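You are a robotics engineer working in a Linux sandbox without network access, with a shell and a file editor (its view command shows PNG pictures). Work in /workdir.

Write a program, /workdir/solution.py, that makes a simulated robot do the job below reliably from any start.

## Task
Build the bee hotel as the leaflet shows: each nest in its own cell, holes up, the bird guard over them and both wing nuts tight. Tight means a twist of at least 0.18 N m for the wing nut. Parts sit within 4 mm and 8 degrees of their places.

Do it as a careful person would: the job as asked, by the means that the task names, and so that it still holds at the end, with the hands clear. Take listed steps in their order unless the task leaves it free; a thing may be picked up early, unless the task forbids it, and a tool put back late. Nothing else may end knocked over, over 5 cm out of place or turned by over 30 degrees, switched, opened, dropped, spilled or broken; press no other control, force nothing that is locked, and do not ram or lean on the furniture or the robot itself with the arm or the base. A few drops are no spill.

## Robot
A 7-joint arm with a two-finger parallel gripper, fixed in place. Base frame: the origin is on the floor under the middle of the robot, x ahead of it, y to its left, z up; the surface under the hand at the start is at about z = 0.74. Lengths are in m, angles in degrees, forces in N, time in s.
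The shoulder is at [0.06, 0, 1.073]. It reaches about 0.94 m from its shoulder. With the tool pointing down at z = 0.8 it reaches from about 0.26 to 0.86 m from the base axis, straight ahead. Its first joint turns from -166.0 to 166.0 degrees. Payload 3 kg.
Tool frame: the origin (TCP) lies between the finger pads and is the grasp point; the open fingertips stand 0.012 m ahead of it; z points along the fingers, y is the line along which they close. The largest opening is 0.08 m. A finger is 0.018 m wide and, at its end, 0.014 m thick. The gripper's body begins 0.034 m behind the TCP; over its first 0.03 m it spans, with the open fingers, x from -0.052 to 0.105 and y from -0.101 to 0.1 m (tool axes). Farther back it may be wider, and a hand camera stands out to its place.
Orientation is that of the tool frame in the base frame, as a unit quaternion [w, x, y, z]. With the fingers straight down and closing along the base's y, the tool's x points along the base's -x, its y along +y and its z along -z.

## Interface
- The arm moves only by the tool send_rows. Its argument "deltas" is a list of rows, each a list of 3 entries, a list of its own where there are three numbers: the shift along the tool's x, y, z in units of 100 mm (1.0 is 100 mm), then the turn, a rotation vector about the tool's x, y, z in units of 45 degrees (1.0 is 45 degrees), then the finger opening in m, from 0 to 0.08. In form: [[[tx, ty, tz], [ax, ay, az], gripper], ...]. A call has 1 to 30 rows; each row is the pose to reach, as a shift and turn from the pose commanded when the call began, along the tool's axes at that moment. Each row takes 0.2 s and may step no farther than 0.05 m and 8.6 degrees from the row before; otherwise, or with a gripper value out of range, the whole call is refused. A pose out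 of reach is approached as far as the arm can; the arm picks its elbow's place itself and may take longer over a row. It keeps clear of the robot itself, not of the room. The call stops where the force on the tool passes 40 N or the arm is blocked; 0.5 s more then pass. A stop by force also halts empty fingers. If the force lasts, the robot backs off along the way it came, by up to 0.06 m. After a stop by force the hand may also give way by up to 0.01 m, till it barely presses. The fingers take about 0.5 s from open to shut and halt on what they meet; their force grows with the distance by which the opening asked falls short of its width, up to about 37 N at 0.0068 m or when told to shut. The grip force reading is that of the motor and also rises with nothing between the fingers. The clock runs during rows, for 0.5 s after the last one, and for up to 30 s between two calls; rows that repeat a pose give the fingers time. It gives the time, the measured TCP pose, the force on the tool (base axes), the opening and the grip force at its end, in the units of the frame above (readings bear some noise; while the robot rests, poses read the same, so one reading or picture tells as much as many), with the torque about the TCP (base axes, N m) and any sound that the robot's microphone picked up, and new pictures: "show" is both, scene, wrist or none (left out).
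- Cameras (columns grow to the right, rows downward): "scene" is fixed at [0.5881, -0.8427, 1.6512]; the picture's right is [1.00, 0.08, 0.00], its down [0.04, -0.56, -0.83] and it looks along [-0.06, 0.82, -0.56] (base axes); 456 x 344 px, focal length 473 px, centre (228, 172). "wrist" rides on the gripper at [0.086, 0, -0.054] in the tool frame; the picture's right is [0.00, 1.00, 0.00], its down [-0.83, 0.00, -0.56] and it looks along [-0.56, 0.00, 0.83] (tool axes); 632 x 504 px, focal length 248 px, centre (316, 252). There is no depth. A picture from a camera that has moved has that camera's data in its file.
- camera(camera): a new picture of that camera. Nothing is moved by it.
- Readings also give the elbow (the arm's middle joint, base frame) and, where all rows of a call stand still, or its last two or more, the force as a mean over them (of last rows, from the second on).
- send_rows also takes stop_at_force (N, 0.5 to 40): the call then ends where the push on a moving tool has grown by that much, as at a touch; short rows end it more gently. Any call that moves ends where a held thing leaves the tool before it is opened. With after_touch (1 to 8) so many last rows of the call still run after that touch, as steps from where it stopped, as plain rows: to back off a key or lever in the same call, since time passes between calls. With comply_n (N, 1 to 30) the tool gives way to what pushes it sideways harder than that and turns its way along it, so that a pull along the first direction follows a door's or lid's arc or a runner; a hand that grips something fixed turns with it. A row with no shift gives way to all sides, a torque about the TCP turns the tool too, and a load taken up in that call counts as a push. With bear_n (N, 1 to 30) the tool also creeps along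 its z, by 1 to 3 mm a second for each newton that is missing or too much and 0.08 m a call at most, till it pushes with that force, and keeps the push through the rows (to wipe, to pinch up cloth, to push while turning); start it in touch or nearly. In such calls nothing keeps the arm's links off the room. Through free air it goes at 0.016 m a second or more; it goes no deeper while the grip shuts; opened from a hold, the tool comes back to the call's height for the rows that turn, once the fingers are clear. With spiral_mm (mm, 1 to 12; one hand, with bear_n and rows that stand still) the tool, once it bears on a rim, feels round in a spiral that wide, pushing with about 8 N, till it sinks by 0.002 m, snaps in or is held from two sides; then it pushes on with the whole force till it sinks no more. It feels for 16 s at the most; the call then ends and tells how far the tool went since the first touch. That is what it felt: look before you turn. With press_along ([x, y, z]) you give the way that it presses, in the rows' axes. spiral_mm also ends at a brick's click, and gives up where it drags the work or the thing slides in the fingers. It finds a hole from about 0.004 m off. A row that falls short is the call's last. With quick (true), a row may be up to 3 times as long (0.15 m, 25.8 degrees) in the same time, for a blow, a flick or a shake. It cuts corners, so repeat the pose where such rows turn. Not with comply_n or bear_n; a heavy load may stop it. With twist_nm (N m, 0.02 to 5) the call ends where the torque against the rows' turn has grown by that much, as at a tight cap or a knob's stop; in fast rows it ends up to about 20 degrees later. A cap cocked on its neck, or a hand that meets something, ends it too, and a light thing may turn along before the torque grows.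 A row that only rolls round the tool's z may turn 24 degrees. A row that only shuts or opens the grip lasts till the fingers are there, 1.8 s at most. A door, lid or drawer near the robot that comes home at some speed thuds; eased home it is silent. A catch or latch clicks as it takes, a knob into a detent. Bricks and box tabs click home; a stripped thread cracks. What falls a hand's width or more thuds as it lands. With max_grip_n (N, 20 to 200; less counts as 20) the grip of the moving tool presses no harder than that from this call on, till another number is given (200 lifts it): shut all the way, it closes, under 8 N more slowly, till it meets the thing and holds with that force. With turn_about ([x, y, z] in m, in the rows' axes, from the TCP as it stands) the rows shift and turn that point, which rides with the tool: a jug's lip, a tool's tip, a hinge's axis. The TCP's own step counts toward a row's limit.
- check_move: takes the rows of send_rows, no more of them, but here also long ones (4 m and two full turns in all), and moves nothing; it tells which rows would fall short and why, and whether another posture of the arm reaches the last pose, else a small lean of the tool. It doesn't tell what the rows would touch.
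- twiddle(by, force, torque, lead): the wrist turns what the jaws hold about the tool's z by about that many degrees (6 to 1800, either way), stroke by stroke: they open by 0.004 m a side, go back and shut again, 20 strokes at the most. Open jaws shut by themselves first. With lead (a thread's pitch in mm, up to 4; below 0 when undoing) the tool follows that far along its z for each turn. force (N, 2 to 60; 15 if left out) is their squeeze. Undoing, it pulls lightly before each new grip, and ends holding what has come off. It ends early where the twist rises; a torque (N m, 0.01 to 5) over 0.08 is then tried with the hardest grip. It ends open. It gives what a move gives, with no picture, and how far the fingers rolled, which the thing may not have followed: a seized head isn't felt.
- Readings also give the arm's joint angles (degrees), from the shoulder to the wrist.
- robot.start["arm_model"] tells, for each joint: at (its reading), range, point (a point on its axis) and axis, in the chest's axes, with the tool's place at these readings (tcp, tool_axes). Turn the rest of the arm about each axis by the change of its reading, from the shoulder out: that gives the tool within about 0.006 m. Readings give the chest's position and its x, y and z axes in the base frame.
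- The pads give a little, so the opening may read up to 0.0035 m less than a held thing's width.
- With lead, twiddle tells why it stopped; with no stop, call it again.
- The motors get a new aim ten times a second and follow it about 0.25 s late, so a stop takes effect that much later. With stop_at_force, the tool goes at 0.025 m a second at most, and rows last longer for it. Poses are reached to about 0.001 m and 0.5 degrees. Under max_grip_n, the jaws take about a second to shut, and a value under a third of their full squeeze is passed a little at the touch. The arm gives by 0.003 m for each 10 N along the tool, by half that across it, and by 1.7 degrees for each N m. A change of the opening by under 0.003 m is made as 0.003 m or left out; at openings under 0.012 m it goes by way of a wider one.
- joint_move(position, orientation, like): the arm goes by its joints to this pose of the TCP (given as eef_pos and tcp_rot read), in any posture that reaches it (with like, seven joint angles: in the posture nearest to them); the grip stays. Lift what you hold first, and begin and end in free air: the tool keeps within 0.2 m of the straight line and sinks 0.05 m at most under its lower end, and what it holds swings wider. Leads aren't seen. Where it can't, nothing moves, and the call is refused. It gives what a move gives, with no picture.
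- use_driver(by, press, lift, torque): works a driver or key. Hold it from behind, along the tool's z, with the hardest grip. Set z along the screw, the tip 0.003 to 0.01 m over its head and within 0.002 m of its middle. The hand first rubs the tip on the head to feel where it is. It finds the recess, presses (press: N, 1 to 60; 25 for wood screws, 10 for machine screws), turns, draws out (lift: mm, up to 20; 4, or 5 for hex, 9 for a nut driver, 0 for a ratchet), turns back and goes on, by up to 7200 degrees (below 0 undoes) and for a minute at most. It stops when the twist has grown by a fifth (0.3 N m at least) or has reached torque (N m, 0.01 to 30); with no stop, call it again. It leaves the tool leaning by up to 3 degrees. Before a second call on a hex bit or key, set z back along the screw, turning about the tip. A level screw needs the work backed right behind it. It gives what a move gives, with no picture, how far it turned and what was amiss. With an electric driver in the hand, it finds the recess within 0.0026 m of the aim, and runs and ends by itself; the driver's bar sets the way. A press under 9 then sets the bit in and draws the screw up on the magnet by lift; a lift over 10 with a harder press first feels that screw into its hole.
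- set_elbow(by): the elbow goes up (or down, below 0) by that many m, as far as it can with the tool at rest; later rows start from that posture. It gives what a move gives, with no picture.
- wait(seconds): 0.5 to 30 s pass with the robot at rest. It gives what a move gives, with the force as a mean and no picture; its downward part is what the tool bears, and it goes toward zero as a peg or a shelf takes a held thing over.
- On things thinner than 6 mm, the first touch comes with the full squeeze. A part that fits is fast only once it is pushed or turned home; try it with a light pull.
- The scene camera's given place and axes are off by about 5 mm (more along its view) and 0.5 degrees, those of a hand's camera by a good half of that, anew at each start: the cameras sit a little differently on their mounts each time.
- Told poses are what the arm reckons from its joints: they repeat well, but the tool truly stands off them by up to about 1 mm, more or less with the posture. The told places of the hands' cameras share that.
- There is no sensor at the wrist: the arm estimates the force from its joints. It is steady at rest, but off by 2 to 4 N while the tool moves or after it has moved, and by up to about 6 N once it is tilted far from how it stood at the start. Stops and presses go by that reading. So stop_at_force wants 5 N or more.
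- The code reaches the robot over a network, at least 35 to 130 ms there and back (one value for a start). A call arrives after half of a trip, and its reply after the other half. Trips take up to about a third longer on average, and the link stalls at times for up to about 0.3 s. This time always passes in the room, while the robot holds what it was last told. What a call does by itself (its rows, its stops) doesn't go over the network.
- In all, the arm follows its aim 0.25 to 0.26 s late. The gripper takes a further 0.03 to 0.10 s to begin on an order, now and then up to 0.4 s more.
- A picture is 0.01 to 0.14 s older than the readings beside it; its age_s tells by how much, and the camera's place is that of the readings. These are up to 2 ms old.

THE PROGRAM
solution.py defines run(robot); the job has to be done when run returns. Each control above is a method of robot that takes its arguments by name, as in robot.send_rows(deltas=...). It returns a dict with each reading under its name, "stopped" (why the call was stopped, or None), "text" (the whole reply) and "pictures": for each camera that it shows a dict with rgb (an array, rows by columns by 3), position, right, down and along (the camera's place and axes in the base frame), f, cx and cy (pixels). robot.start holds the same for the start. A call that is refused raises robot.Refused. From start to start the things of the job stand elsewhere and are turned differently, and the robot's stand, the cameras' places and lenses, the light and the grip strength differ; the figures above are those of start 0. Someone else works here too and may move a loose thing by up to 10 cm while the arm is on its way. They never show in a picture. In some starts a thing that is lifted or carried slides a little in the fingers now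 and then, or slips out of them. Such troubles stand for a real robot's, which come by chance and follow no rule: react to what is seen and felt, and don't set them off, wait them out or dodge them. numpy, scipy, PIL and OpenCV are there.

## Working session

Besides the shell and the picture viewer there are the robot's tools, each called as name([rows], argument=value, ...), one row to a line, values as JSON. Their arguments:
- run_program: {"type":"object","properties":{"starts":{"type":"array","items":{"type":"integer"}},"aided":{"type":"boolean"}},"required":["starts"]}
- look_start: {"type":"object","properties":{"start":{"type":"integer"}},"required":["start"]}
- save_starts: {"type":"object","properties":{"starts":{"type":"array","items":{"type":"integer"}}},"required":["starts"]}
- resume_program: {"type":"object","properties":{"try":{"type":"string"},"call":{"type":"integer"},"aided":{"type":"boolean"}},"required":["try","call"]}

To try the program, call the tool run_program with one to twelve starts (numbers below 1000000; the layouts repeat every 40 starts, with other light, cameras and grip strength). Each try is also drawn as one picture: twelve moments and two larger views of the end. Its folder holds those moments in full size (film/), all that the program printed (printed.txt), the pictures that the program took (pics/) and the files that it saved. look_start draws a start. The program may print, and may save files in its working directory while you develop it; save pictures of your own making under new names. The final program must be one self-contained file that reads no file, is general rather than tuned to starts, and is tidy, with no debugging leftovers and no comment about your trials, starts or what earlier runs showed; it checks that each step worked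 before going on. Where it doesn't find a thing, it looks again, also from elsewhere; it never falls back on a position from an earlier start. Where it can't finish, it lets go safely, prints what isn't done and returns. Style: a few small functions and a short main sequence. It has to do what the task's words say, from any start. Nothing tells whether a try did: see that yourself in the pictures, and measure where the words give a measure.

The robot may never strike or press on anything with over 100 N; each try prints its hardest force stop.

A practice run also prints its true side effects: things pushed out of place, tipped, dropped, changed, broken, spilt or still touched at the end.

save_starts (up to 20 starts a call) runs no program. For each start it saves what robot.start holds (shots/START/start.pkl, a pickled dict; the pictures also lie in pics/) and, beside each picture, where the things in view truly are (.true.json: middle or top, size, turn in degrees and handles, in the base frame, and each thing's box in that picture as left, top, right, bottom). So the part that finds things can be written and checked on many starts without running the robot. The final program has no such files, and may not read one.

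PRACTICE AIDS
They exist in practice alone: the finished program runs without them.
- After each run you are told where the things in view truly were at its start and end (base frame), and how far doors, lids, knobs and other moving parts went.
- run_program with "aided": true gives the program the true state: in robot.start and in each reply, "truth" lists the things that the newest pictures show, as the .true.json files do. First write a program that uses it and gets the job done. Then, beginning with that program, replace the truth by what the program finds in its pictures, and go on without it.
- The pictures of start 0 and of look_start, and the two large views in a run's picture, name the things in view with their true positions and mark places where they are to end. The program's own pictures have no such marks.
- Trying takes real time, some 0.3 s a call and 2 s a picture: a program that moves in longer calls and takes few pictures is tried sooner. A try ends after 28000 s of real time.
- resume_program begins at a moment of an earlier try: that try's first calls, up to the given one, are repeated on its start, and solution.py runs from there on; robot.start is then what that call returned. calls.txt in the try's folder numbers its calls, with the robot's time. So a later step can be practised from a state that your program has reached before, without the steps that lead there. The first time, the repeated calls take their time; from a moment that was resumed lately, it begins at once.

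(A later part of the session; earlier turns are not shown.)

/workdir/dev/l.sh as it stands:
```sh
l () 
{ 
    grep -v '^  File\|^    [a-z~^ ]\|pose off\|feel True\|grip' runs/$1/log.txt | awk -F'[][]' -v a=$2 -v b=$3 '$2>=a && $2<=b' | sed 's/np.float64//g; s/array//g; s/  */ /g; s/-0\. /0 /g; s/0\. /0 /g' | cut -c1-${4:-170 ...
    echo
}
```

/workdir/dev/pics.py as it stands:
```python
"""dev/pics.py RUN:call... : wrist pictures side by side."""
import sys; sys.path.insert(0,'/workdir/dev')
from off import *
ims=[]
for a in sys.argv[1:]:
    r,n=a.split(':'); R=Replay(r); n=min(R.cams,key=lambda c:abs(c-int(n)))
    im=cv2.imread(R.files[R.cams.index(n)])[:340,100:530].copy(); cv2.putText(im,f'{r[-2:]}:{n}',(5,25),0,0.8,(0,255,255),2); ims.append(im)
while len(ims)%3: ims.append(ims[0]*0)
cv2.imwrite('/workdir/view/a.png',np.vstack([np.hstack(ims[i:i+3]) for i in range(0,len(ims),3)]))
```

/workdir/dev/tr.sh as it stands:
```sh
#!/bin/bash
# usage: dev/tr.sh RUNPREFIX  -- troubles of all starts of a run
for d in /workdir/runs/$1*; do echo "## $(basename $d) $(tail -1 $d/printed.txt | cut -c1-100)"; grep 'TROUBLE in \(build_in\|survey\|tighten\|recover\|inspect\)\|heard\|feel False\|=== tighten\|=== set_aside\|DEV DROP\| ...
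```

run_program(starts=[9,12,40,42,43,46,47,48], aided=true)

```text
start 9: the program ran to its end; ended at 804 s after 452 calls; force stops 0; side effects: none; picture: runs/033_start9/film.png
truly, at the start (base frame, m): bee hotel case middle [0.432, 0.471, 0.814], turned 40.0 degrees; long divider middle [0.535, 0.238, 0.79], turned -45.0 degrees; short divider middle [0.472, 0.214, 0.79], turned -45.0 degrees; spacer middle [0.479, 0.173, 0.774], turned 147.0 degrees; short divider middle [0.431, 0.173, 0.79], turned -45.0 degrees; pale nest block middle [0.326, 0.31, 0.785], turned -80.0 degrees; reed bundle middle [0.222, 0.383, 0.785], turned -153.0 degrees; red nest block middle [0.222, 0.604, 0.785], turned -130.0 degrees; grey nest block middle [0.031, 0.73, 0.785], turned 26.0 degrees; brown nest block middle [0.143, 0.449, 0.785], turned 1.0 degrees; reed bundle middle [0.056, 0.618, 0.785], turned 59.0 degrees; nest log middle [0.342, 0.619, 0.785], turned -69.0 degrees; bird guard middle [0.698, 0.293, 0.748], turned -125.0 degrees; wing nut middle [0.582, 0.104, 0.772], turned -45.0 degrees
truly, at the end (base frame, m): bee hotel case middle [0.432, 0.471, 0.814], turned 41.0 degrees; long divider middle [0.455, 0.444, 0.788], turned -139.0 degrees; short divider middle [0.433, 0.425, 0.788], turned -49.0 degrees; short divider middle [0.477, 0.462, 0.788], turned -49.0 degrees; pale nest block middle [0.392, 0.427, 0.798], turned -139.0 degrees; reed bundle middle [0.518, 0.458, 0.798], turned -172.0 degrees; red nest block middle [0.48, 0.502, 0.798], turned 131.0 degrees; grey nest block middle [0.431, 0.384, 0.798], turned 41.0 degrees; brown nest block middle [0.475, 0.421, 0.798], turned 41.0 degrees; reed bundle middle [0.435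, 0.466, 0.798], turned -95.0 degrees; nest log middle [0.394, 0.514, 0.798], turned -79.0 degrees; bird guard middle [0.456, 0.444, 0.869], turned -139.0 degrees; wing nut middle [0.495, 0.397, 0.888], turned -174.0 degrees; wing nut middle [0.416, 0.49, 0.888], turned -176.0 degrees; leaflet middle [0.539, 0.723, 0.873], turned -51.0 degrees; divider board middle [0.512, 0.173, 0.754], turned -45.0 degrees
The bee hotel is built and both wing nuts are tight.

start 12: the program ran to its end; ended at 800 s after 470 calls; force stops 0; side effects: none; picture: runs/033_start12/film.png
truly, at the start (base frame, m): bee hotel case middle [0.307, 0.317, 0.814], turned 46.0 degrees; long divider middle [0.555, 0.142, 0.79], turned -51.0 degrees; short divider middle [0.489, 0.125, 0.79], turned -51.0 degrees; spacer middle [0.524, 0.368, 0.75], turned -31.0 degrees; short divider middle [0.444, 0.089, 0.79], turned -51.0 degrees; spacer middle [0.469, 0.21, 0.759], turned -48.0 degrees; pale nest block middle [0.231, 0.631, 0.785], turned -11.0 degrees; reed bundle middle [0.014, 0.673, 0.785], turned 163.0 degrees; red nest block middle [0.128, 0.498, 0.785], turned 98.0 degrees; grey nest block middle [0.372, 0.616, 0.785], turned -118.0 degrees; brown nest block middle [0.204, 0.455, 0.785], turned 56.0 degrees; reed bundle middle [0.381, 0.46, 0.785], turned -136.0 degrees; nest log middle [0.273, 0.526, 0.785], turned 19.0 degrees; bird guard middle [0.601, 0.336, 0.748], turned -42.0 degrees; wing nut middle [0.587, 0.003, 0.772], turned -51.0 degrees; wing nut middle [0.541, -0.033, 0.772], turned -51.0 degrees
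truly, at the end (base frame, m): bee hotel case middle [0.308, 0.316, 0.814], turned 47.0 degrees; long divider middle [0.334, 0.292, 0.788], turned -134.0 degrees; short divider middle [0.353, 0.312, 0.788], turned -43.0 degrees; spacer middle [0.289, 0.333, 0.842], turned -103.0 degrees; short divider middle [0.314, 0.271, 0.788], turned -43.0 degrees; spacer middle [0.378, 0.249, 0.842], turned -90.0 degrees; pale nest block middle [0.272, 0.27, 0.798], turned -44.0 degrees; reed bundle middle [0.394, 0.312, 0.798], turned 104.0 degrees; red nest block middle [0.351, 0.354, 0.798], turned -43.0 degrees; grey nest block middle [0.316, 0.229, 0.798], turned 136.0 degrees; brown nest block middle [0.354, 0.271, 0.798], turned 47.0 degrees; reed bundle middle [0.31, 0.311, 0.798], turned 106.0 degrees; nest log middle [0.266, 0.354, 0.798], turned 16.0 degrees; bird guard middle [0.334, 0.291, 0.869], turned 46.0 degrees; wing nut middle [0.289, 0.333, 0.888], turned -164.0 degrees; wing nut middle [0.378, 0.25, 0.888], turned -168.0 degrees
The bee hotel is built and both wing nuts are tight.

start 40: the program ran to its end; ended at 935 s after 567 calls; force stops 0; side effects: none; picture: runs/033_start40/film.png
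truly, at the start (base frame, m): bee hotel case middle [0.423, 0.431, 0.814], turned -78.0 degrees; long divider middle [0.577, 0.189, 0.79], turned -35.0 degrees; short divider middle [0.519, 0.154, 0.79], turned -35.0 degrees; spacer middle [0.723, 0.294, 0.759], turned -92.0 degrees; short divider middle [0.486, 0.106, 0.79], turned -35.0 degrees; spacer middle [0.586, 0.306, 0.759], turned 119.0 degrees; pale nest block middle [0.155, 0.542, 0.785], turned 5.0 degrees; reed bundle middle [-0.007, 0.553, 0.785], turned -10.0 degrees; red nest block middle [0.082, 0.587, 0.785], turned -126.0 degrees; grey nest block middle [0.193, 0.63, 0.785], turned -100.0 degrees; brown nest block middle [0.319, 0.679, 0.785], turned 106.0 degrees; reed bundle middle [0.064, 0.754, 0.785], turned -168.0 degrees; nest log middle [0.255, 0.311, 0.785], turned 97.0 degrees; bird guard middle [0.804, 0.307, 0.748], turned -73.0 degrees; wing nut middle [0.647, 0.065, 0.772], turned -35.0 degrees; wing nut middle [0.614, 0.018, 0.772], turned -35.0 degrees
truly, at the end (base frame, m): bee hotel case middle [0.425, 0.434, 0.814], turned -76.0 degrees; pale nest block middle [0.405, 0.488, 0.798], turned -77.0 degrees; reed bundle middle [0.42, 0.432, 0.798], turned 4.0 degrees; red nest block middle [0.433, 0.377, 0.798], turned -166.0 degrees; grey nest block middle [0.349, 0.475, 0.798], turned -77.0 degrees; brown nest block middle [0.363, 0.419, 0.798], turned 14.0 degrees; reed bundle middle [0.377, 0.362, 0.798], turned 147.0 degrees; nest log middle [0.48, 0.448, 0.798], turned 41.0 degrees; bird guard middle [0.391, 0.426, 0.869], turned -77.0 degrees; wing nut middle [0.331, 0.411, 0.888], turned 74.0 degrees; divider board middle [0.566, 0.121, 0.754], turned -35.0 degrees
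RuntimeError: dev: gave up on wing nut

start 42: the program ran to its end; ended at 745 s after 433 calls; force stops 0; side effects: none; picture: runs/033_start42/film.png
truly, at the start (base frame, m): bee hotel case middle [0.468, 0.384, 0.814], turned -128.0 degrees; long divider middle [0.577, 0.124, 0.79], turned -44.0 degrees; short divider middle [0.514, 0.099, 0.79], turned -44.0 degrees; spacer middle [0.637, 0.262, 0.759], turned -32.0 degrees; short divider middle [0.474, 0.057, 0.79], turned -44.0 degrees; spacer middle [0.665, 0.011, 0.774], turned -24.0 degrees; pale nest block middle [0.175, 0.412, 0.785], turned -52.0 degrees; reed bundle middle [0.104, 0.582, 0.785], turned 31.0 degrees; red nest block middle [0.289, 0.51, 0.785], turned -132.0 degrees; grey nest block middle [0.386, 0.572, 0.785], turned 47.0 degrees; brown nest block middle [0.288, 0.311, 0.785], turned 49.0 degrees; reed bundle middle [0.357, 0.232, 0.785], turned 11.0 degrees; nest log middle [0.187, 0.661, 0.785], turned 53.0 degrees; bird guard middle [0.806, 0.281, 0.748], turned 148.0 degrees; wing nut middle [0.626, -0.009, 0.772], turned -44.0 degrees; wing nut middle [0.586, -0.051, 0.772], turned -44.0 degrees
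truly, at the end (base frame, m): bee hotel case middle [0.467, 0.385, 0.814], turned -128.0 degrees; long divider middle [0.44, 0.407, 0.788], turned -128.0 degrees; short divider middle [0.421, 0.384, 0.788], turned -38.0 degrees; spacer middle [0.391, 0.445, 0.842], turned -19.0 degrees; short divider middle [0.457, 0.429, 0.788], turned -38.0 degrees; spacer middle [0.488, 0.369, 0.842], turned 13.0 degrees; pale nest block middle [0.497, 0.434, 0.798], turned -128.0 degrees; reed bundle middle [0.462, 0.387, 0.798], turned 11.0 degrees; red nest block middle [0.426, 0.344, 0.798], turned 142.0 degrees; grey nest block middle [0.452, 0.469, 0.798], turned -38.0 degrees; brown nest block middle [0.416, 0.424, 0.798], turned -128.0 degrees; reed bundle middle [0.382, 0.378, 0.798], turned 18.0 degrees; nest log middle [0.514, 0.348, 0.798], turned 40.0 degrees; bird guard middle [0.44, 0.407, 0.869], turned -128.0 degrees; wing nut middle [0.392, 0.445, 0.888], turned 22.0 degrees; wing nut middle [0.487, 0.369, 0.888], turned 35.0 degrees
The bee hotel is built and both wing nuts are tight.

start 43: the program ran to its end; ended at 738 s after 430 calls; force stops 0; side effects: none; picture: runs/033_start43/film.png
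truly, at the start (base frame, m): bee hotel case middle [0.499, 0.494, 0.814], turned -63.0 degrees; long divider middle [0.617, 0.252, 0.79], turned -46.0 degrees; short divider middle [0.553, 0.229, 0.79], turned -46.0 degrees; spacer middle [0.681, 0.45, 0.759], turned -39.0 degrees; short divider middle [0.511, 0.188, 0.79], turned -46.0 degrees; spacer middle [0.4, 0.359, 0.759], turned -144.0 degrees; pale nest block middle [0.243, 0.861, 0.785], turned -135.0 degrees; reed bundle middle [0.217, 0.466, 0.785], turned 71.0 degrees; red nest block middle [0.328, 0.405, 0.785], turned -52.0 degrees; grey nest block middle [0.308, 0.667, 0.785], turned -162.0 degrees; brown nest block middle [0.054, 0.784, 0.785], turned -45.0 degrees; reed bundle middle [0.106, 0.651, 0.785], turned 116.0 degrees; nest log middle [0.18, 0.712, 0.785], turned 87.0 degrees; bird guard middle [0.739, 0.332, 0.748], turned -27.0 degrees; wing nut middle [0.662, 0.117, 0.772], turned -46.0 degrees; wing nut middle [0.62, 0.077, 0.772], turned -46.0 degrees
truly, at the end (base frame, m): bee hotel case middle [0.498, 0.494, 0.814], turned -63.0 degrees; long divider middle [0.467, 0.478, 0.788], turned -63.0 degrees; short divider middle [0.454, 0.504, 0.788], turned -154.0 degrees; spacer middle [0.413, 0.451, 0.842], turned -75.0 degrees; short divider middle [0.481, 0.452, 0.788], turned -154.0 degrees; spacer middle [0.522, 0.506, 0.842], turned -165.0 degrees; pale nest block middle [0.468, 0.543, 0.798], turned 117.0 degrees; reed bundle middle [0.467, 0.412, 0.798], turned 37.0 degrees; red nest block middle [0.52, 0.439, 0.798], turned 27.0 degrees; grey nest block middle [0.417, 0.517, 0.798], turned -153.0 degrees; brown nest block middle [0.441, 0.466, 0.798], turned -154.0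 degrees; reed bundle middle [0.495, 0.489, 0.798], turned 173.0 degrees; nest log middle [0.549, 0.52, 0.798], turned 23.0 degrees; bird guard middle [0.468, 0.478, 0.869], turned -64.0 degrees; wing nut middle [0.412, 0.45, 0.888], turned -94.0 degrees; wing nut middle [0.521, 0.505, 0.888], turned -89.0 degrees
The bee hotel is built and both wing nuts are tight.

start 46: the program ran to its end; ended at 787 s after 485 calls; force stops 0; side effects: none; picture: runs/033_start46/film.png
truly, at the start (base frame, m): bee hotel case middle [0.379, 0.487, 0.814], turned -48.0 degrees; long divider middle [0.497, 0.196, 0.79], turned -45.0 degrees; short divider middle [0.434, 0.171, 0.79], turned -45.0 degrees; spacer middle [0.606, 0.396, 0.759], turned 90.0 degrees; short divider middle [0.393, 0.13, 0.79], turned -45.0 degrees; spacer middle [0.276, 0.314, 0.759], turned -76.0 degrees; pale nest block middle [0.04, 0.667, 0.785], turned 171.0 degrees; reed bundle middle [0.207, 0.366, 0.785], turned 19.0 degrees; red nest block middle [0.038, 0.802, 0.785], turned -133.0 degrees; grey nest block middle [0.226, 0.625, 0.785], turned 15.0 degrees; brown nest block middle [0.112, 0.743, 0.785], turned 32.0 degrees; reed bundle middle [0.164, 0.559, 0.785], turned -160.0 degrees; nest log middle [0.128, 0.441, 0.785], turned -141.0 degrees; bird guard middle [0.601, 0.28, 0.748], turned -50.0 degrees; wing nut middle [0.544, 0.061, 0.772], turned -45.0 degrees; wing nut middle [0.503, 0.02, 0.772], turned -45.0 degrees
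truly, at the end (base frame, m): bee hotel case middle [0.344, 0.484, 0.814], turned -70.0 degrees; short divider middle [0.32, 0.445, 0.788], turned -161.0 degrees; spacer middle [0.253, 0.453, 0.842], turned 106.0 degrees; short divider middle [0.301, 0.5, 0.788], turned -161.0 degrees; grey nest block middle [0.263, 0.517, 0.798], turned 19.0 degrees; brown nest block middle [0.283, 0.462, 0.798], turned -71.0 degrees; bird guard middle [0.309, 0.473, 0.869], turned -71.0 degrees
RuntimeError: dev: gave up on wing nut

start 47: the program ran to its end; ended at 928 s after 522 calls; force stops 0; side effects: none; picture: runs/033_start47/film.png
truly, at the start (base frame, m): bee hotel case middle [0.443, 0.408, 0.814], turned -50.0 degrees; long divider middle [0.571, 0.203, 0.79], turned -45.0 degrees; short divider middle [0.507, 0.179, 0.79], turned -45.0 degrees; spacer middle [0.754, 0.287, 0.762], turned -17.0 degrees; short divider middle [0.466, 0.138, 0.79], turned -45.0 degrees; spacer middle [0.713, 0.115, 0.759], turned -59.0 degrees; pale nest block middle [0.109, 0.665, 0.785], turned 117.0 degrees; reed bundle middle [-0.056, 0.644, 0.785], turned 179.0 degrees; red nest block middle [0.238, 0.537, 0.785], turned 47.0 degrees; grey nest block middle [0.401, 0.611, 0.785], turned 83.0 degrees; brown nest block middle [0.164, 0.421, 0.785], turned 104.0 degrees; reed bundle middle [0.347, 0.55, 0.785], turned 134.0 degrees; nest log middle [0.242, 0.763, 0.785], turned 124.0 degrees; bird guard middle [0.705, 0.306, 0.748], turned -33.0 degrees; wing nut middle [0.617, 0.069, 0.772], turned -45.0 degrees; wing nut middle [0.576, 0.028, 0.772], turned -45.0 degrees
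truly, at the end (base frame, m): bee hotel case middle [0.442, 0.407, 0.814], turned -50.0 degrees; long divider middle [0.415, 0.384, 0.788], turned -50.0 degrees; short divider middle [0.434, 0.362, 0.788], turned -140.0 degrees; spacer middle [0.462, 0.424, 0.842], turned -14.0 degrees; short divider middle [0.397, 0.406, 0.788], turned -140.0 degrees; spacer middle [0.369, 0.345, 0.842], turned 12.0 degrees; pale nest block middle [0.4, 0.446, 0.798], turned 130.0 degrees; reed bundle middle [0.439, 0.403, 0.798], turned -141.0 degrees; red nest block middle [0.475, 0.359, 0.798], turned 40.0 degrees; grey nest block middle [0.356, 0.409, 0.798], turned 130.0 degrees; brown nest block middle [0.394, 0.365, 0.798], turned 40.0 degrees; reed bundle middle [0.43, 0.32, 0.798], turned -85.0 degrees; nest log middle [0.486, 0.443, 0.798], turned 75.0 degrees; bird guard middle [0.416, 0.384, 0.869], turned -50.0 degrees; wing nut middle [0.368, 0.345, 0.888], turned -75.0 degrees; wing nut middle [0.462, 0.423, 0.888], turned -77.0 degrees
The bee hotel is built and both wing nuts are tight.

start 48: the program ran to its end; ended at 792 s after 474 calls; force stops 0; side effects: none; picture: runs/033_start48/film.png
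truly, at the start (base frame, m): bee hotel case middle [0.462, 0.43, 0.814], turned 158.0 degrees; long divider middle [0.594, 0.15, 0.79], turned -44.0 degrees; short divider middle [0.531, 0.124, 0.79], turned -44.0 degrees; spacer middle [0.629, 0.289, 0.762], turned -154.0 degrees; short divider middle [0.491, 0.082, 0.79], turned -44.0 degrees; spacer middle [0.623, 0.233, 0.764], turned 171.0 degrees; pale nest block middle [0.399, 0.188, 0.785], turned -88.0 degrees; reed bundle middle [0.026, 0.706, 0.785], turned 137.0 degrees; red nest block middle [0.262, 0.528, 0.785], turned 150.0 degrees; grey nest block middle [0.349, 0.587, 0.785], turned 167.0 degrees; brown nest block middle [0.254, 0.346, 0.785], turned -72.0 degrees; reed bundle middle [0.368, 0.696, 0.785], turned -118.0 degrees; nest log middle [0.141, 0.643, 0.785], turned -175.0 degrees; bird guard middle [0.698, 0.255, 0.748], turned -34.0 degrees; wing nut middle [0.643, 0.017, 0.772], turned -44.0 degrees; wing nut middle [0.603, -0.025, 0.772], turned -44.0 degrees
truly, at the end (base frame, m): bee hotel case middle [0.462, 0.43, 0.814], turned 158.0 degrees; long divider middle [0.476, 0.463, 0.788], turned -22.0 degrees; short divider middle [0.449, 0.473, 0.788], turned -112.0 degrees; spacer middle [0.453, 0.406, 0.842], turned -130.0 degrees; short divider middle [0.503, 0.452, 0.788], turned -112.0 degrees; spacer middle [0.5, 0.52, 0.842], turned -167.0 degrees; pale nest block middle [0.519, 0.413, 0.798], turned -22.0 degrees; reed bundle middle [0.464, 0.435, 0.798], turned 100.0 degrees; red nest block middle [0.412, 0.457, 0.798], turned 158.0 degrees; grey nest block middle [0.54, 0.467, 0.798], turned -112.0 degrees; brown nest block middle [0.487, 0.49, 0.798], turned -112.0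 degrees; reed bundle middle [0.433, 0.512, 0.798], turned 101.0 degrees; nest log middle [0.44, 0.377, 0.798], turned 133.0 degrees; bird guard middle [0.476, 0.463, 0.869], turned -22.0 degrees; wing nut middle [0.499, 0.519, 0.888], turned -77.0 degrees; wing nut middle [0.453, 0.406, 0.888], turned 131.0 degrees
The bee hotel is built and both wing nuts are tight.
```

```bash
cd /workdir; source dev/l.sh; for r in 033_start40 033_start46; do echo $r; grep -n "TROUBLE\|===" runs/$r/log.txt | cut -c1-130 | grep -v "build_in .* True" | head -30; done; dev/tr.sh 033 120 6 | head -60
```

```text
033_start40
27:[24] === surveyed, mount [ 1.39 -1.15  1.49  0.09 -0.04 -0.47] bias [ 0.28 -0.93  1.58] (33.7s)
363:[346] === tighten True z=134.7 t=570.3 
420:[427]  TROUBLE in tighten : a wing nut is not tight
428:[435] === recovered 
432:[437]  TROUBLE in tighten : the wing nut is not where it was
441:[445] === recovered 
474:[502]  TROUBLE in tighten : the wing nut is nowhere to be seen
478:[511] === recovered 
033_start46
25:[24] === surveyed, mount [-0.07 -0.81 -6.64 -0.09 -0.01 -0.2 ] bias [-0.44  1.13  1.85] (41.7s)
363:[344]  TROUBLE in tighten : a wing nut is not tight
410:[352] === recovered 
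426:[354]  TROUBLE in tighten : the wing nut is not where it was
473:[362] === recovered 
871:[419]  TROUBLE in tighten : the wing nut is nowhere to be seen
917:[428] === recovered 
## 033_start12 The bee hotel is built and both wing nuts are tight.
[112] feel False left [-0.64 0.22 66.42] |[119] feel False left [-0.99 -0.49 66.29] |[126] feel False left [-0.66 0.96 66.07] |[380] tighten True z=134.8 t=628.8 |[470] tighten True z=135.3 t=800.2 |
## 033_start40 RuntimeError: dev: gave up on wing nut
[346] tighten True z=134.7 t=570.3 |[427] tighten : a wing nut is not tight|[437] tighten : the wing nut is not where it was|[445] lost ['wing nut'] |[452] lost ['wing nut'] |[502] tighten : the wing nut is nowhere to be seen|
## 033_start42 The bee hotel is built and both wing nuts are tight.
[346] tighten True z=134.8 t=582.5 |[433] tighten True z=134.5 t=744.8 |
## 033_start43 The bee hotel is built and both wing nuts are tight.
[345] tighten True z=134.6 t=582.1 |[430] tighten True z=135.7 t=738.2 |
## 033_start46 RuntimeError: dev: gave up on wing nut
[344] tighten : a wing nut is not tight|[352] lost ['case'] |[354] tighten : the wing nut is not where it was|[362] lost ['case', 'wing nut'] |[369] lost ['case', 'wing nut'] |[419] tighten : the wing nut is nowhere to be seen|
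## 033_start47 The bee hotel is built and both wing nuts are tight.
[40] feel False left [-1.26 0.59 59.2 ] |[235]  a part slipped out of the fingers|[267] aside reed bundle True fallen True |[292] aside reed bundle True fallen False |[318]  a part slipped out of the fingers|[360] feel False left [-1.16 -0.19 -0.76] |
## 033_start48 The bee hotel is built and both wing nuts are tight.
[226]  the reed bundle is not where it was|[391] tighten True z=135.8 t=634.1 |[474] tighten True z=135.5 t=792.3 |
## 033_start9 The bee hotel is built and both wing nuts are tight.
[249]  a part slipped out of the fingers|[368] tighten True z=135.3 t=640.2 |[452] tighten True z=135.0 t=804.4 |
```

```bash
cd /workdir; sed -n 364,445p runs/033_start40/log.txt | sed 's/  */ /g' | cut -c1-260; echo; awk -F'[][]' '$2>=255 && $2<=346' runs/033_start46/log.txt | sed 's/  */ /g' | cut -c1-260 | head -90
```

```text
[346] plan wing nut [554.47 1.81 776.5 0. 0. -36.27] g [ 0. 0. 15.5] w 17 goal [584.79 48.42 882. ] up 1.0 
[348] fit wing nut 0.88 [ 0.39 -0.66 -0.36 -0. 0. -0.17] [348]
[350] feel True left [ 0. -0. 0.] 
[351] fit wing nut 0.88 [-0.15 -0.07 -0.6 0. 0. 0.05] [351]
[351] fit wing nut 0.88 [-0.16 0.02 -0.2 -0. 0. -0.05] [351, 348]
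[353] feel True left [0. 0. 0.] 
[354] grip 0 gap 15.8 f 39.2 
[358] pose off [0.2 1.12 1.04 0.04 0.07 0.16]
[358] TRUE held wing nut err(tool) [ 0.98 0.26 -2.03] tilt 0 believed 0.0
[358] fit wing nut hand 0.77 [-0.54 0.03 -0.25 0.01 -0.12 -0.01] [358]
[358] fit wing nut hand 0.82 [-1.38 0.08 0.3 0.02 -0.36 0.27] [358]
[358] fit case 0.90 [-0.21 -0.93 0. 0. 0. 0.15] [358]
[360] pose off [ 0.09 0.28 0.82 0.04 -0.03 -0.2 ]
[360] TRUE held wing nut err(tool) [ 1.36 0.18 -1.82] tilt 0 believed 0.0
[360] fit wing nut hand 0.89 [-0.03 -0.02 0.04 0.11 -0.07 -0.16] [360]
[360] fit case 0.86 [ 0.06 -0.13 0. 0. -0. 0.03] [360]
[361] lined up rise 1 [583.74 48.46 909.32 -0. 0. 53.77] in case [ 0. 61. 142. 0. 0. 180.] 
[362] feel True left [-0. 0. 0.] 
[363] grip 23.8 gap 23.8 f 0.0 
[365] TRUE off wing nut [-1.02 6.56 1. ] at [0.446, 0.444, 0.894] tilt 43
[365] fit wing nut 0.52 [ 0.1 -0.17 -2.72 -0.4 -0.04 -0.32] [365]
[365] fit wing nut 0.59 [ 2.73 -0.33 0.64 0.15 0.21 -1.17] [365]
[365] === build_in wing nut True t=596.2 
[367] TRUE off wing nut [-1.02 6.56 1. ] at [0.446, 0.444, 0.894] tilt 43
[367] fit wing nut 0.47 [ 1.53 -0.53 0.13 0. 0. -1.07] [367]
[369] fit wing nut 0.49 [ 2.94 0.29 0.01 -0. 0. -0.76] [369]
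[369] fit wing nut 0.48 [ 0.91 -0.16 -1.06 -0. 0. 0.5 ] [369, 367]
[371] feel True left [-0. 0. 0.] 
[372] grip 0 gap 15.8 f 39.3 
[374] grip 50 gap 49.8 f 0.1 
[376] grip 0 gap 5.0 f 39.0 
[378] grip 50 gap 50.2 f 0.0 
[380] grip 0 gap 5.0 f 39.0 
[382] grip 50 gap 49.7 f 0.0 
[384] grip 0 gap 5.3 f 39.4 
[386] grip 50 gap 50.3 f 0.0 
[388] grip 0 gap 5.2 f 38.9 
[390] grip 50 gap 49.8 f 0.0 
[392] grip 0 gap 5.2 f 39.4 
[394] grip 50 gap 49.9 f 0.2 
[396] grip 0 gap 5.2 f 39.0 
[398] grip 50 gap 49.8 f 0.2 
[400] grip 0 gap 5.3 f 38.6 
[402] grip 50 gap 49.8 f 0.1 
[404] grip 0 gap 5.3 f 38.6 
[406] grip 50 gap 50.0 f 0.2 
[408] grip 0 gap 5.3 f 38.9 
[410] grip 50 gap 50.3 f 0.1 
[412] grip 0 gap 5.2 f 39.4 
[414] grip 50 gap 50.5 f 0.2 
[416] grip 0 gap 5.3 f 38.7 
[418] grip 50 gap 50.0 f 0.1 
[420] grip 0 gap 5.2 f 39.0 
[422] grip 50 gap 49.8 f 0.1 
[424] grip 0 gap 5.2 f 39.7 
[426] grip 13.3 gap 13.2 f 0.0 
[427] TROUBLE in tighten : a wing nut is not tight
[428] grip 21.299999999999997 gap 21.4 f 0.1 
[431] TRUE off wing nut [-46.33 0.19 -9.21] at [0.4, 0.443, 0.875] tilt 78
[433] pose off [ 0.14 -0.53 -0.9 -0.07 -0.06 -0.22]
[433] TRUE off wing nut [-46.33 0.19 -9.21] at [0.4, 0.443, 0.875] tilt 78
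[435] TRUE off wing nut [-46.33 0.19 -9.21] at [0.4, 0.443, 0.875] tilt 78
[435] fit case 0.83 [-2.29 3.16 -0. -0. 0. 1.61] [431, 433, 435]
[435] reviewed [446.33 442.81 963.71] lost [] 
[435] === recovered 
[437] pose off [-0.19 0.05 0.72 -0.04 -0.18 -0.05]
[437] TRUE off wing nut [-49.45 1.94 -18. ] at [0.4, 0.443, 0.875] tilt 78
[437] fit wing nut 0.48 [-8.3 -2.27 -0.1 -0. 0. -1.52] [437]
[437] TROUBLE in tighten : the wing nut is not where it was
[438] grip 88.0 gap 80.0 f 0.0 
[441] pose off [ 0.67 -0.71 -0.16 0.04 0.17 -0.04]
[441] TRUE off wing nut [-49.45 1.94 -18. ] at [0.4, 0.443, 0.875] tilt 78
[443] TRUE off wing nut [-49.45 1.94 -18. ] at [0.4, 0.443, 0.875] tilt 78
[445] pose off [ 1.16 -0.37 0.28 -0.13 -0.07 0.14]
[445] TRUE off wing nut [-49.45 1.94 -18. ] at [0.4, 0.443, 0.875] tilt 78
[445] fit case 0.86 [ 0.09 -0.2 -0. -0. 0. -0.02] [441, 443, 445]
[445] reviewed [ 445.54 452.53 1024.25] lost ['wing nut'] 
[445] === recovered 
[448] TRUE off wing nut [-49.28 2.09 -18. ] at [0.4, 0.443, 0.875] tilt 78
[450] TRUE off wing nut [-49.28 2.09 -18. ] at [0.4, 0.443, 0.875] tilt 78
[452] TRUE off wing nut [-49.28 2.09 -18. ] at [0.4, 0.443, 0.875] tilt 78
[452] fit case 0.88 [-0.02 -0.06 -0. 0. -0. -0.02] [448, 450, 452]

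[255] TRUE held bird guard err(tool) [-0.23 -0.63 -0.46] tilt 1 believed 0.0
[255] fit bird guard hand 0.88 [-0.09 -0. -0.06 -0.01 -0. -0.01] [255]
[255] fit case 0.53 [ 0.78 0.56 0. -0. -0. -1.23] [255]
[256] lined up rise 1 [569.99 57. 911.57 0. -0. -15.29] in case [ 0. 0. 120.5 0. 0. 0. ] 
[257] feel True left [-0. 0. 0.] 
[258] grip 25.2 gap 25.2 f 0.0 
[260] fit bird guard 0.89 [-0.12 0.53 0.06 0.01 -0.13 0.6 ] [260]
[260] === build_in bird guard True t=406.7 
[260] plan wing nut [444.41 2.47 776.5 -0. -0. 132.38] g [ 0. 0. 15.5] w 17 goal [488.15 59.67 882. ] up 1.0 
[262] pose off [ 0.17 -2.51 1.08 0.03 0.17 -0.31]
[262] fit wing nut 0.89 [ 0.98 -0.63 -0.53 -0. 0. 0.26] [262]
[264] feel True left [0. 0. 0.] 
[265] fit wing nut 0.82 [ 0.58 -0.62 -0.99 -0. 0. -0.03] [265]
[265] fit wing nut 0.77 [ 0.19 0.26 -0.42 -0. 0. 0.36] [265, 262]
[267] feel True left [0. 0. 0.] 
[268] grip 0 gap 15.8 f 39.9 
[271] pose off [-0.73 3.5 -1.54 0.32 0. -0.38]
[271] TRUE held wing nut err(tool) [ 0.78 -0.05 -1.46] tilt 0 believed 0.0
[271] fit wing nut hand 0.74 [-0.37 0.1 -0.08 0.03 0.04 -0.05] [271]
[271] fit wing nut hand 0.76 [-1.15 0.16 0.43 0.47 -0.3 0.3 ] [271]
[271] fit case 0.77 [-1.18 1.12 -0. -0. 0. 1.26] [271]
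[273] TRUE held wing nut err(tool) [-0.05 0.03 -0.81] tilt 0 believed 0.0
[273] fit wing nut hand 0.75 [-0.05 0.03 0.02 0.09 -0.01 0.07] [273]
[273] fit wing nut hand 0.77 [-1.37 -0.03 1.02 0.27 -1.26 -0.02] [273]
[273] fit case 0.77 [ 0.08 0.24 -0. -0. 0. 0.05] [273]
[274] lined up rise 1 [489.12 59.44 909.48 0. 0. 73.52] in case [ 0. -61. 142. 0. 0. 180.] 
[275] feel True left [-0. 0. 0.] 
[276] grip 23.8 gap 23.8 f 0.0 
[278] fit wing nut 0.86 [ 0.17 0.04 -0.79 -0.15 0.17 -0.39] [278]
[278] === build_in wing nut True t=431.3 
[280] fit wing nut 0.86 [-0.52 0.19 -0.26 -0. -0. -0.66] [280]
[282] fit wing nut 0.88 [ 1.11 -0.55 -0.46 0. 0. -0.46] [282]
[282] fit wing nut 0.74 [-0.53 0.16 0.43 -0. -0. 0.66] [282, 280]
[284] feel True left [0. 0. 0.] 
[285] grip 0 gap 15.8 f 39.6 
[287] grip 50 gap 49.8 f 0.2 
[289] grip 0 gap 16.0 f 39.9 
[291] grip 50 gap 50.0 f 0.0 
[293] grip 0 gap 16.0 f 40.1 
[295] grip 50 gap 50.0 f 0.1 
[297] grip 0 gap 15.8 f 40.3 
[299] grip 50 gap 49.8 f 0.0 
[301] grip 0 gap 16.0 f 40.0 
[303] grip 50 gap 50.0 f 0.1 
[305] grip 0 gap 16.0 f 39.6 
[307] grip 50 gap 50.0 f 0.1 
[309] grip 0 gap 15.8 f 39.9 
[311] grip 50 gap 49.8 f 0.1 
[313] grip 0 gap 16.0 f 40.3 
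[315] grip 50 gap 50.0 f 0.1 
[317] grip 0 gap 16.0 f 40.3 
[319] grip 50 gap 50.0 f 0.0 
[321] grip 0 gap 16.0 f 39.7 
[323] grip 50 gap 50.0 f 0.0 
[325] grip 0 gap 16.0 f 39.7 
[327] grip 50 gap 50.0 f 0.1 
[329] grip 0 gap 0.0 f 24.1 
[331] grip 50 gap 49.1 f 0.0 
[333] grip 0 gap 0.0 f 31.5 
[335] grip 50 gap 49.4 f 0.1 
[337] grip 0 gap 0.0 f 30.7 
[339] grip 50 gap 49.4 f 0.1 
[341] grip 0 gap 0.0 f 30.9 
[343] grip 8.0 gap 8.0 f 0.1 
[344] TROUBLE in tighten : a wing nut is not tight
[345] grip 16.0 gap 16.0 f 0.0 
```

```bash
cd /workdir; python dev/pics.py 033_start40:360 033_start40:365 033_start40:369 033_start46:282 033_start46:348 033_start46:350; sed -n 320,332p runs/033_start46/calls.txt; awk -F'[][]' '$2>=346 && $2<=369' runs/033_start46/log.txt | grep -v "TRUE off" | sed 's/  */ /g' | cut -c1-200 | head -20; ls runs/033_start46/film
```

```text
320 517.4 s send_rows
321 518.5 s send_rows
322 522.5 s send_rows
323 524.1 s send_rows
324 526.5 s send_rows
325 527.7 s send_rows
326 531.6 s send_rows
327 532.8 s send_rows
328 535.1 s send_rows
329 536.5 s send_rows
330 540.4 s send_rows
331 541.5 s send_rows
332 543.9 s send_rows
[352] fit case 0.27 [ 3.21 2.36 -0. 0. -0. 1.24] [348, 350, 352]
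[352] find case None []
[352] reviewed [308.41 421.58 963.77] lost ['case'] 
[352] === recovered 
[354] fit wing nut 0.53 [ 4.79 -3.68 0. -0. -0. 0.47] [354]
[354] TROUBLE in tighten : the wing nut is not where it was
[355] grip 88.0 gap 80.0 f 0.1 
[362] fit case 0.31 [ 0.32 0.59 -0. 0. 0. -3.97] [358, 360, 362]
[362] find case None []
[362] reviewed [ 297.58 428.05 1016.2 ] lost ['case', 'wing nut'] 
[362] === recovered 
[369] fit case 0.27 [ 1.66 -0.03 -0. -0. 0. -1.09] [365, 367, 369]
[369] find case None []
[369] reviewed [308.41 421.58 884.27] lost ['case', 'wing nut'] 
00_0s.png
01_23s.png
02_94s.png
03_121s.png
04_151s.png
05_190s.png
06_265s.png
07_328s.png
08_411s.png
09_514s.png
10_709s.png
11_787s.png
```

View /workdir/view/a.png

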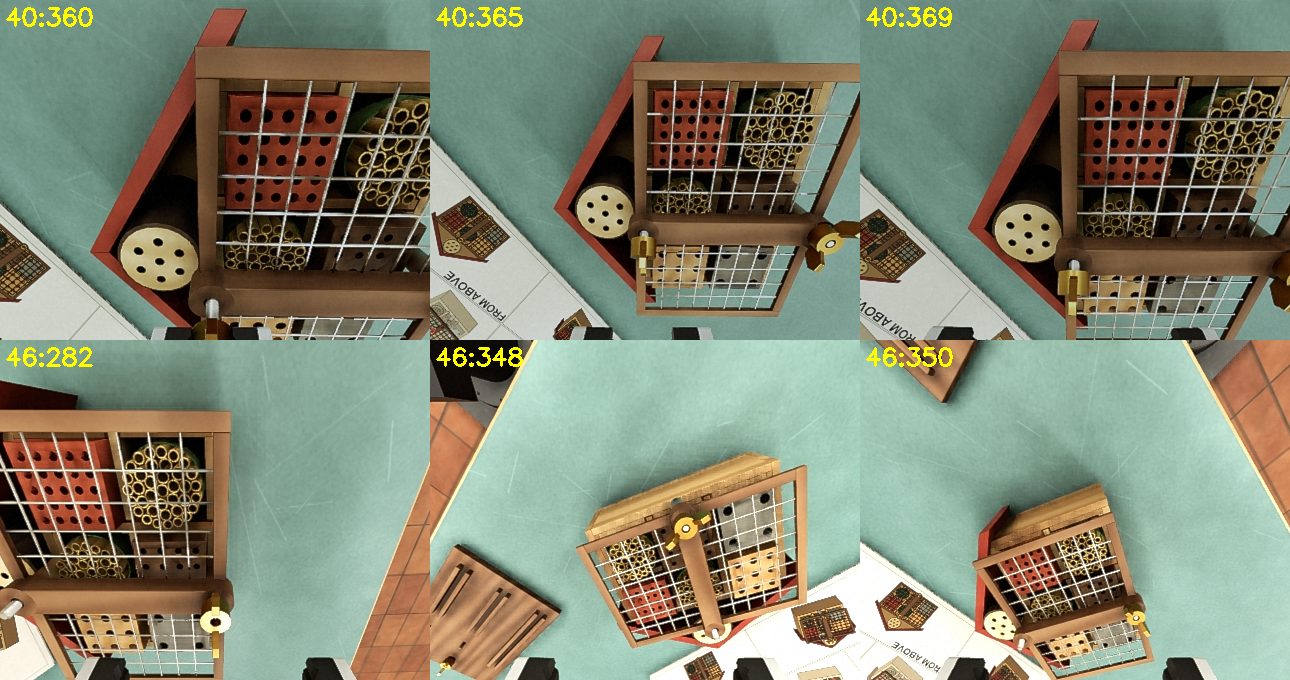

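```bash
cd /workdir; cat > solution.py <<'E'
import numpy as np
def run(robot):
    z=0
    for d in (14,5,2,2,2,1.3):
        r=robot.send_rows(deltas=[[[0,0,d/100],[0,0,0],0.0]]*2,show="wrist")
        z+=d; t=[(x['centre'],x['tilt']) for x in r.get('truth',[]) if 'nut' in x['name']]
        print(z,r['eef_pos'],r['ft_force'],r['opening'],t)
    r=robot.send_rows(deltas=[[[0,0,0],[0,0,0],0.0238]]*3,show="wrist"); print([(x['centre'],x['tilt']) for x in r.get('truth',[]) if 'nut' in x['name']])
E
sed -n 358,366p runs/033_start40/calls.txt
```

```text
358 590.0 s camera
359 591.4 s send_rows
360 591.5 s camera
361 592.7 s send_rows
362 593.9 s send_rows
363 594.8 s send_rows
364 596.2 s send_rows
365 596.2 s camera
366 597.6 s send_rows
```

resume_program(try="033_start40", call=361, aided=true)

```text
start 40: the program ran to its end; ended at 601 s after 7 calls; force stops 0; side effects: none; picture: runs/034_start40/film.png
truly, at the start (base frame, m): bee hotel case middle [0.423, 0.431, 0.814], turned -78.0 degrees; long divider middle [0.577, 0.189, 0.79], turned -35.0 degrees; short divider middle [0.519, 0.154, 0.79], turned -35.0 degrees; spacer middle [0.723, 0.294, 0.759], turned -92.0 degrees; short divider middle [0.486, 0.106, 0.79], turned -35.0 degrees; spacer middle [0.586, 0.306, 0.759], turned 119.0 degrees; pale nest block middle [0.155, 0.542, 0.785], turned 5.0 degrees; reed bundle middle [-0.007, 0.553, 0.785], turned -10.0 degrees; red nest block middle [0.082, 0.587, 0.785], turned -126.0 degrees; grey nest block middle [0.193, 0.63, 0.785], turned -100.0 degrees; brown nest block middle [0.319, 0.679, 0.785], turned 106.0 degrees; reed bundle middle [0.064, 0.754, 0.785], turned -168.0 degrees; nest log middle [0.255, 0.311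, 0.785], turned 97.0 degrees; bird guard middle [0.804, 0.307, 0.748], turned -73.0 degrees; wing nut middle [0.647, 0.065, 0.772], turned -35.0 degrees; wing nut middle [0.614, 0.018, 0.772], turned -35.0 degrees
truly, at the end (base frame, m): bee hotel case middle [0.422, 0.432, 0.814], turned -78.0 degrees; long divider middle [0.387, 0.424, 0.788], turned -78.0 degrees; short divider middle [0.394, 0.396, 0.788], turned -168.0 degrees; spacer middle [0.448, 0.437, 0.842], turned -77.0 degrees; short divider middle [0.382, 0.452, 0.788], turned -168.0 degrees; spacer middle [0.328, 0.412, 0.842], turned 144.0 degrees; pale nest block middle [0.403, 0.486, 0.798], turned -78.0 degrees; reed bundle middle [0.417, 0.43, 0.798], turned 2.0 degrees; red nest block middle [0.429, 0.374, 0.798], turned -168.0 degrees; grey nest block middle [0.347, 0.474, 0.798], turned -79.0 degrees; brown nest block middle [0.358, 0.419, 0.798], turned 12.0 degrees; reed bundle middle [0.371, 0.361, 0.798], turned 144.0 degrees; nest log middle [0.478, 0.444, 0.798], turned 39.0 degrees; bird guard middle [0.388, 0.424, 0.869], turned -78.0 degrees; wing nut middle [0.328, 0.411, 0.888], turned 72.0 degrees; wing nut middle [0.447, 0.437, 0.894], turned 102.0 degrees
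14 [0.4466, 0.4379, 0.8965] [0.8, 2.4, 4.0] 0.0158 [([0.328, 0.411, 0.888], 0), ([0.447, 0.437, 0.894], 0)]
19 [0.4466, 0.4379, 0.8965] [-1.9, -0.9, 14.9] 0.0158 [([0.328, 0.411, 0.888], 0), ([0.447, 0.437, 0.894], 0)]
21 [0.4466, 0.4379, 0.8965] [-2.5, -1.4, 17.0] 0.0158 [([0.328, 0.411, 0.888], 0), ([0.447, 0.437, 0.894], 0)]
23 [0.4466, 0.4379, 0.8964] [-3.2, -2.8, 21.1] 0.0158 [([0.328, 0.411, 0.888], 0), ([0.447, 0.437, 0.894], 0)]
25 [0.4467, 0.4382, 0.8953] [-3.8, -3.1, 23.4] 0.0158 [([0.328, 0.411, 0.888], 0), ([0.447, 0.437, 0.894], 0)]
26.3 [0.4468, 0.4383, 0.8953] [-4.7, -4.5, 27.7] 0.0158 [([0.328, 0.411, 0.888], 0), ([0.447, 0.437, 0.894], 0)]
[([0.328, 0.411, 0.888], 0), ([0.447, 0.437, 0.894], 0)]
```

```bash
cd /workdir; cat > solution.py <<'E'
import numpy as np
def run(robot):
    def say(n,r): print(n,r['eef_pos'],r['ft_force'],r['opening'],r['stopped'],[(x['centre'],x['tilt']) for x in r.get('truth',[]) if 'nut' in x['name']][1:])
    say('start',robot.start)
    say('down',robot.send_rows(deltas=[[[0,0,d/100],[0,0,0],0.0] for d in (3.6,7.2,10.8)],stop_at_force=8,show="wrist"))
    say('open',robot.send_rows(deltas=[[[0,0,0],[0,0,0],0.0238]]*2,show="wrist"))
    say('stay',robot.send_rows(deltas=[[[0,0,0],[0,0,0],0.0238]]*4,show="wrist"))
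    say('up',robot.send_rows(deltas=[[[0,0,-d/100],[0,0,0],0.0238] for d in (37,75,75)],show="wrist"))
E
```

```text
(no output)
```

resume_program(try="033_start40", call=361, aided=true)

```text
start 40: the program ran to its end; ended at 597 s after 4 calls; force stops 0; side effects: none; picture: runs/035_start40/film.png
truly, at the start (base frame, m): bee hotel case middle [0.423, 0.431, 0.814], turned -78.0 degrees; long divider middle [0.577, 0.189, 0.79], turned -35.0 degrees; short divider middle [0.519, 0.154, 0.79], turned -35.0 degrees; spacer middle [0.723, 0.294, 0.759], turned -92.0 degrees; short divider middle [0.486, 0.106, 0.79], turned -35.0 degrees; spacer middle [0.586, 0.306, 0.759], turned 119.0 degrees; pale nest block middle [0.155, 0.542, 0.785], turned 5.0 degrees; reed bundle middle [-0.007, 0.553, 0.785], turned -10.0 degrees; red nest block middle [0.082, 0.587, 0.785], turned -126.0 degrees; grey nest block middle [0.193, 0.63, 0.785], turned -100.0 degrees; brown nest block middle [0.319, 0.679, 0.785], turned 106.0 degrees; reed bundle middle [0.064, 0.754, 0.785], turned -168.0 degrees; nest log middle [0.255, 0.311, 0.785], turned 97.0 degrees; bird guard middle [0.804, 0.307, 0.748], turned -73.0 degrees; wing nut middle [0.647, 0.065, 0.772], turned -35.0 degrees; wing nut middle [0.614, 0.018, 0.772], turned -35.0 degrees
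truly, at the end (base frame, m): bee hotel case middle [0.422, 0.432, 0.814], turned -78.0 degrees; long divider middle [0.387, 0.424, 0.788], turned -78.0 degrees; short divider middle [0.394, 0.396, 0.788], turned -168.0 degrees; spacer middle [0.447, 0.437, 0.842], turned -77.0 degrees; spacer middle [0.328, 0.412, 0.842], turned 144.0 degrees; pale nest block middle [0.403, 0.486, 0.798], turned -78.0 degrees; reed bundle middle [0.417, 0.43, 0.798], turned 2.0 degrees; red nest block middle [0.429, 0.374, 0.798], turned -168.0 degrees; grey nest block middle [0.347, 0.474, 0.798], turned -79.0 degrees; brown nest block middle [0.358, 0.419, 0.798], turned 12.0 degrees; reed bundle middle [0.371, 0.361, 0.798], turned 144.0 degrees; nest log middle [0.478, 0.444, 0.798], turned 39.0 degrees; bird guard middle [0.388, 0.424, 0.869], turned -78.0 degrees; wing nut middle [0.328, 0.411, 0.888], turned 72.0 degrees; wing nut middle [0.447, 0.437, 0.894], turned 102.0 degrees; leaflet middle [0.622, 0.657, 0.873], turned -49.0 degrees
start [0.4469, 0.437, 0.9101] [-1.2, 0.7, 1.2] 0.0158 None [([0.447, 0.436, 0.907], 0)]
down [0.4468, 0.4373, 0.899] [-0.4, 1.0, 1.9] 0.0158 None [([0.447, 0.436, 0.896], 0)]
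open [0.4466, 0.4368, 0.8988] [-0.4, 0.0, 1.6] 0.0238 None [([0.447, 0.437, 0.894], 0)]
stay [0.4466, 0.4368, 0.8989] [-0.2, 0.1, 1.5] 0.0238 None [([0.447, 0.437, 0.894], 0)]
up [0.4466, 0.4371, 0.9746] [-1.0, 0.8, 0.1] 0.0238 None [([0.447, 0.437, 0.894], 0)]
```

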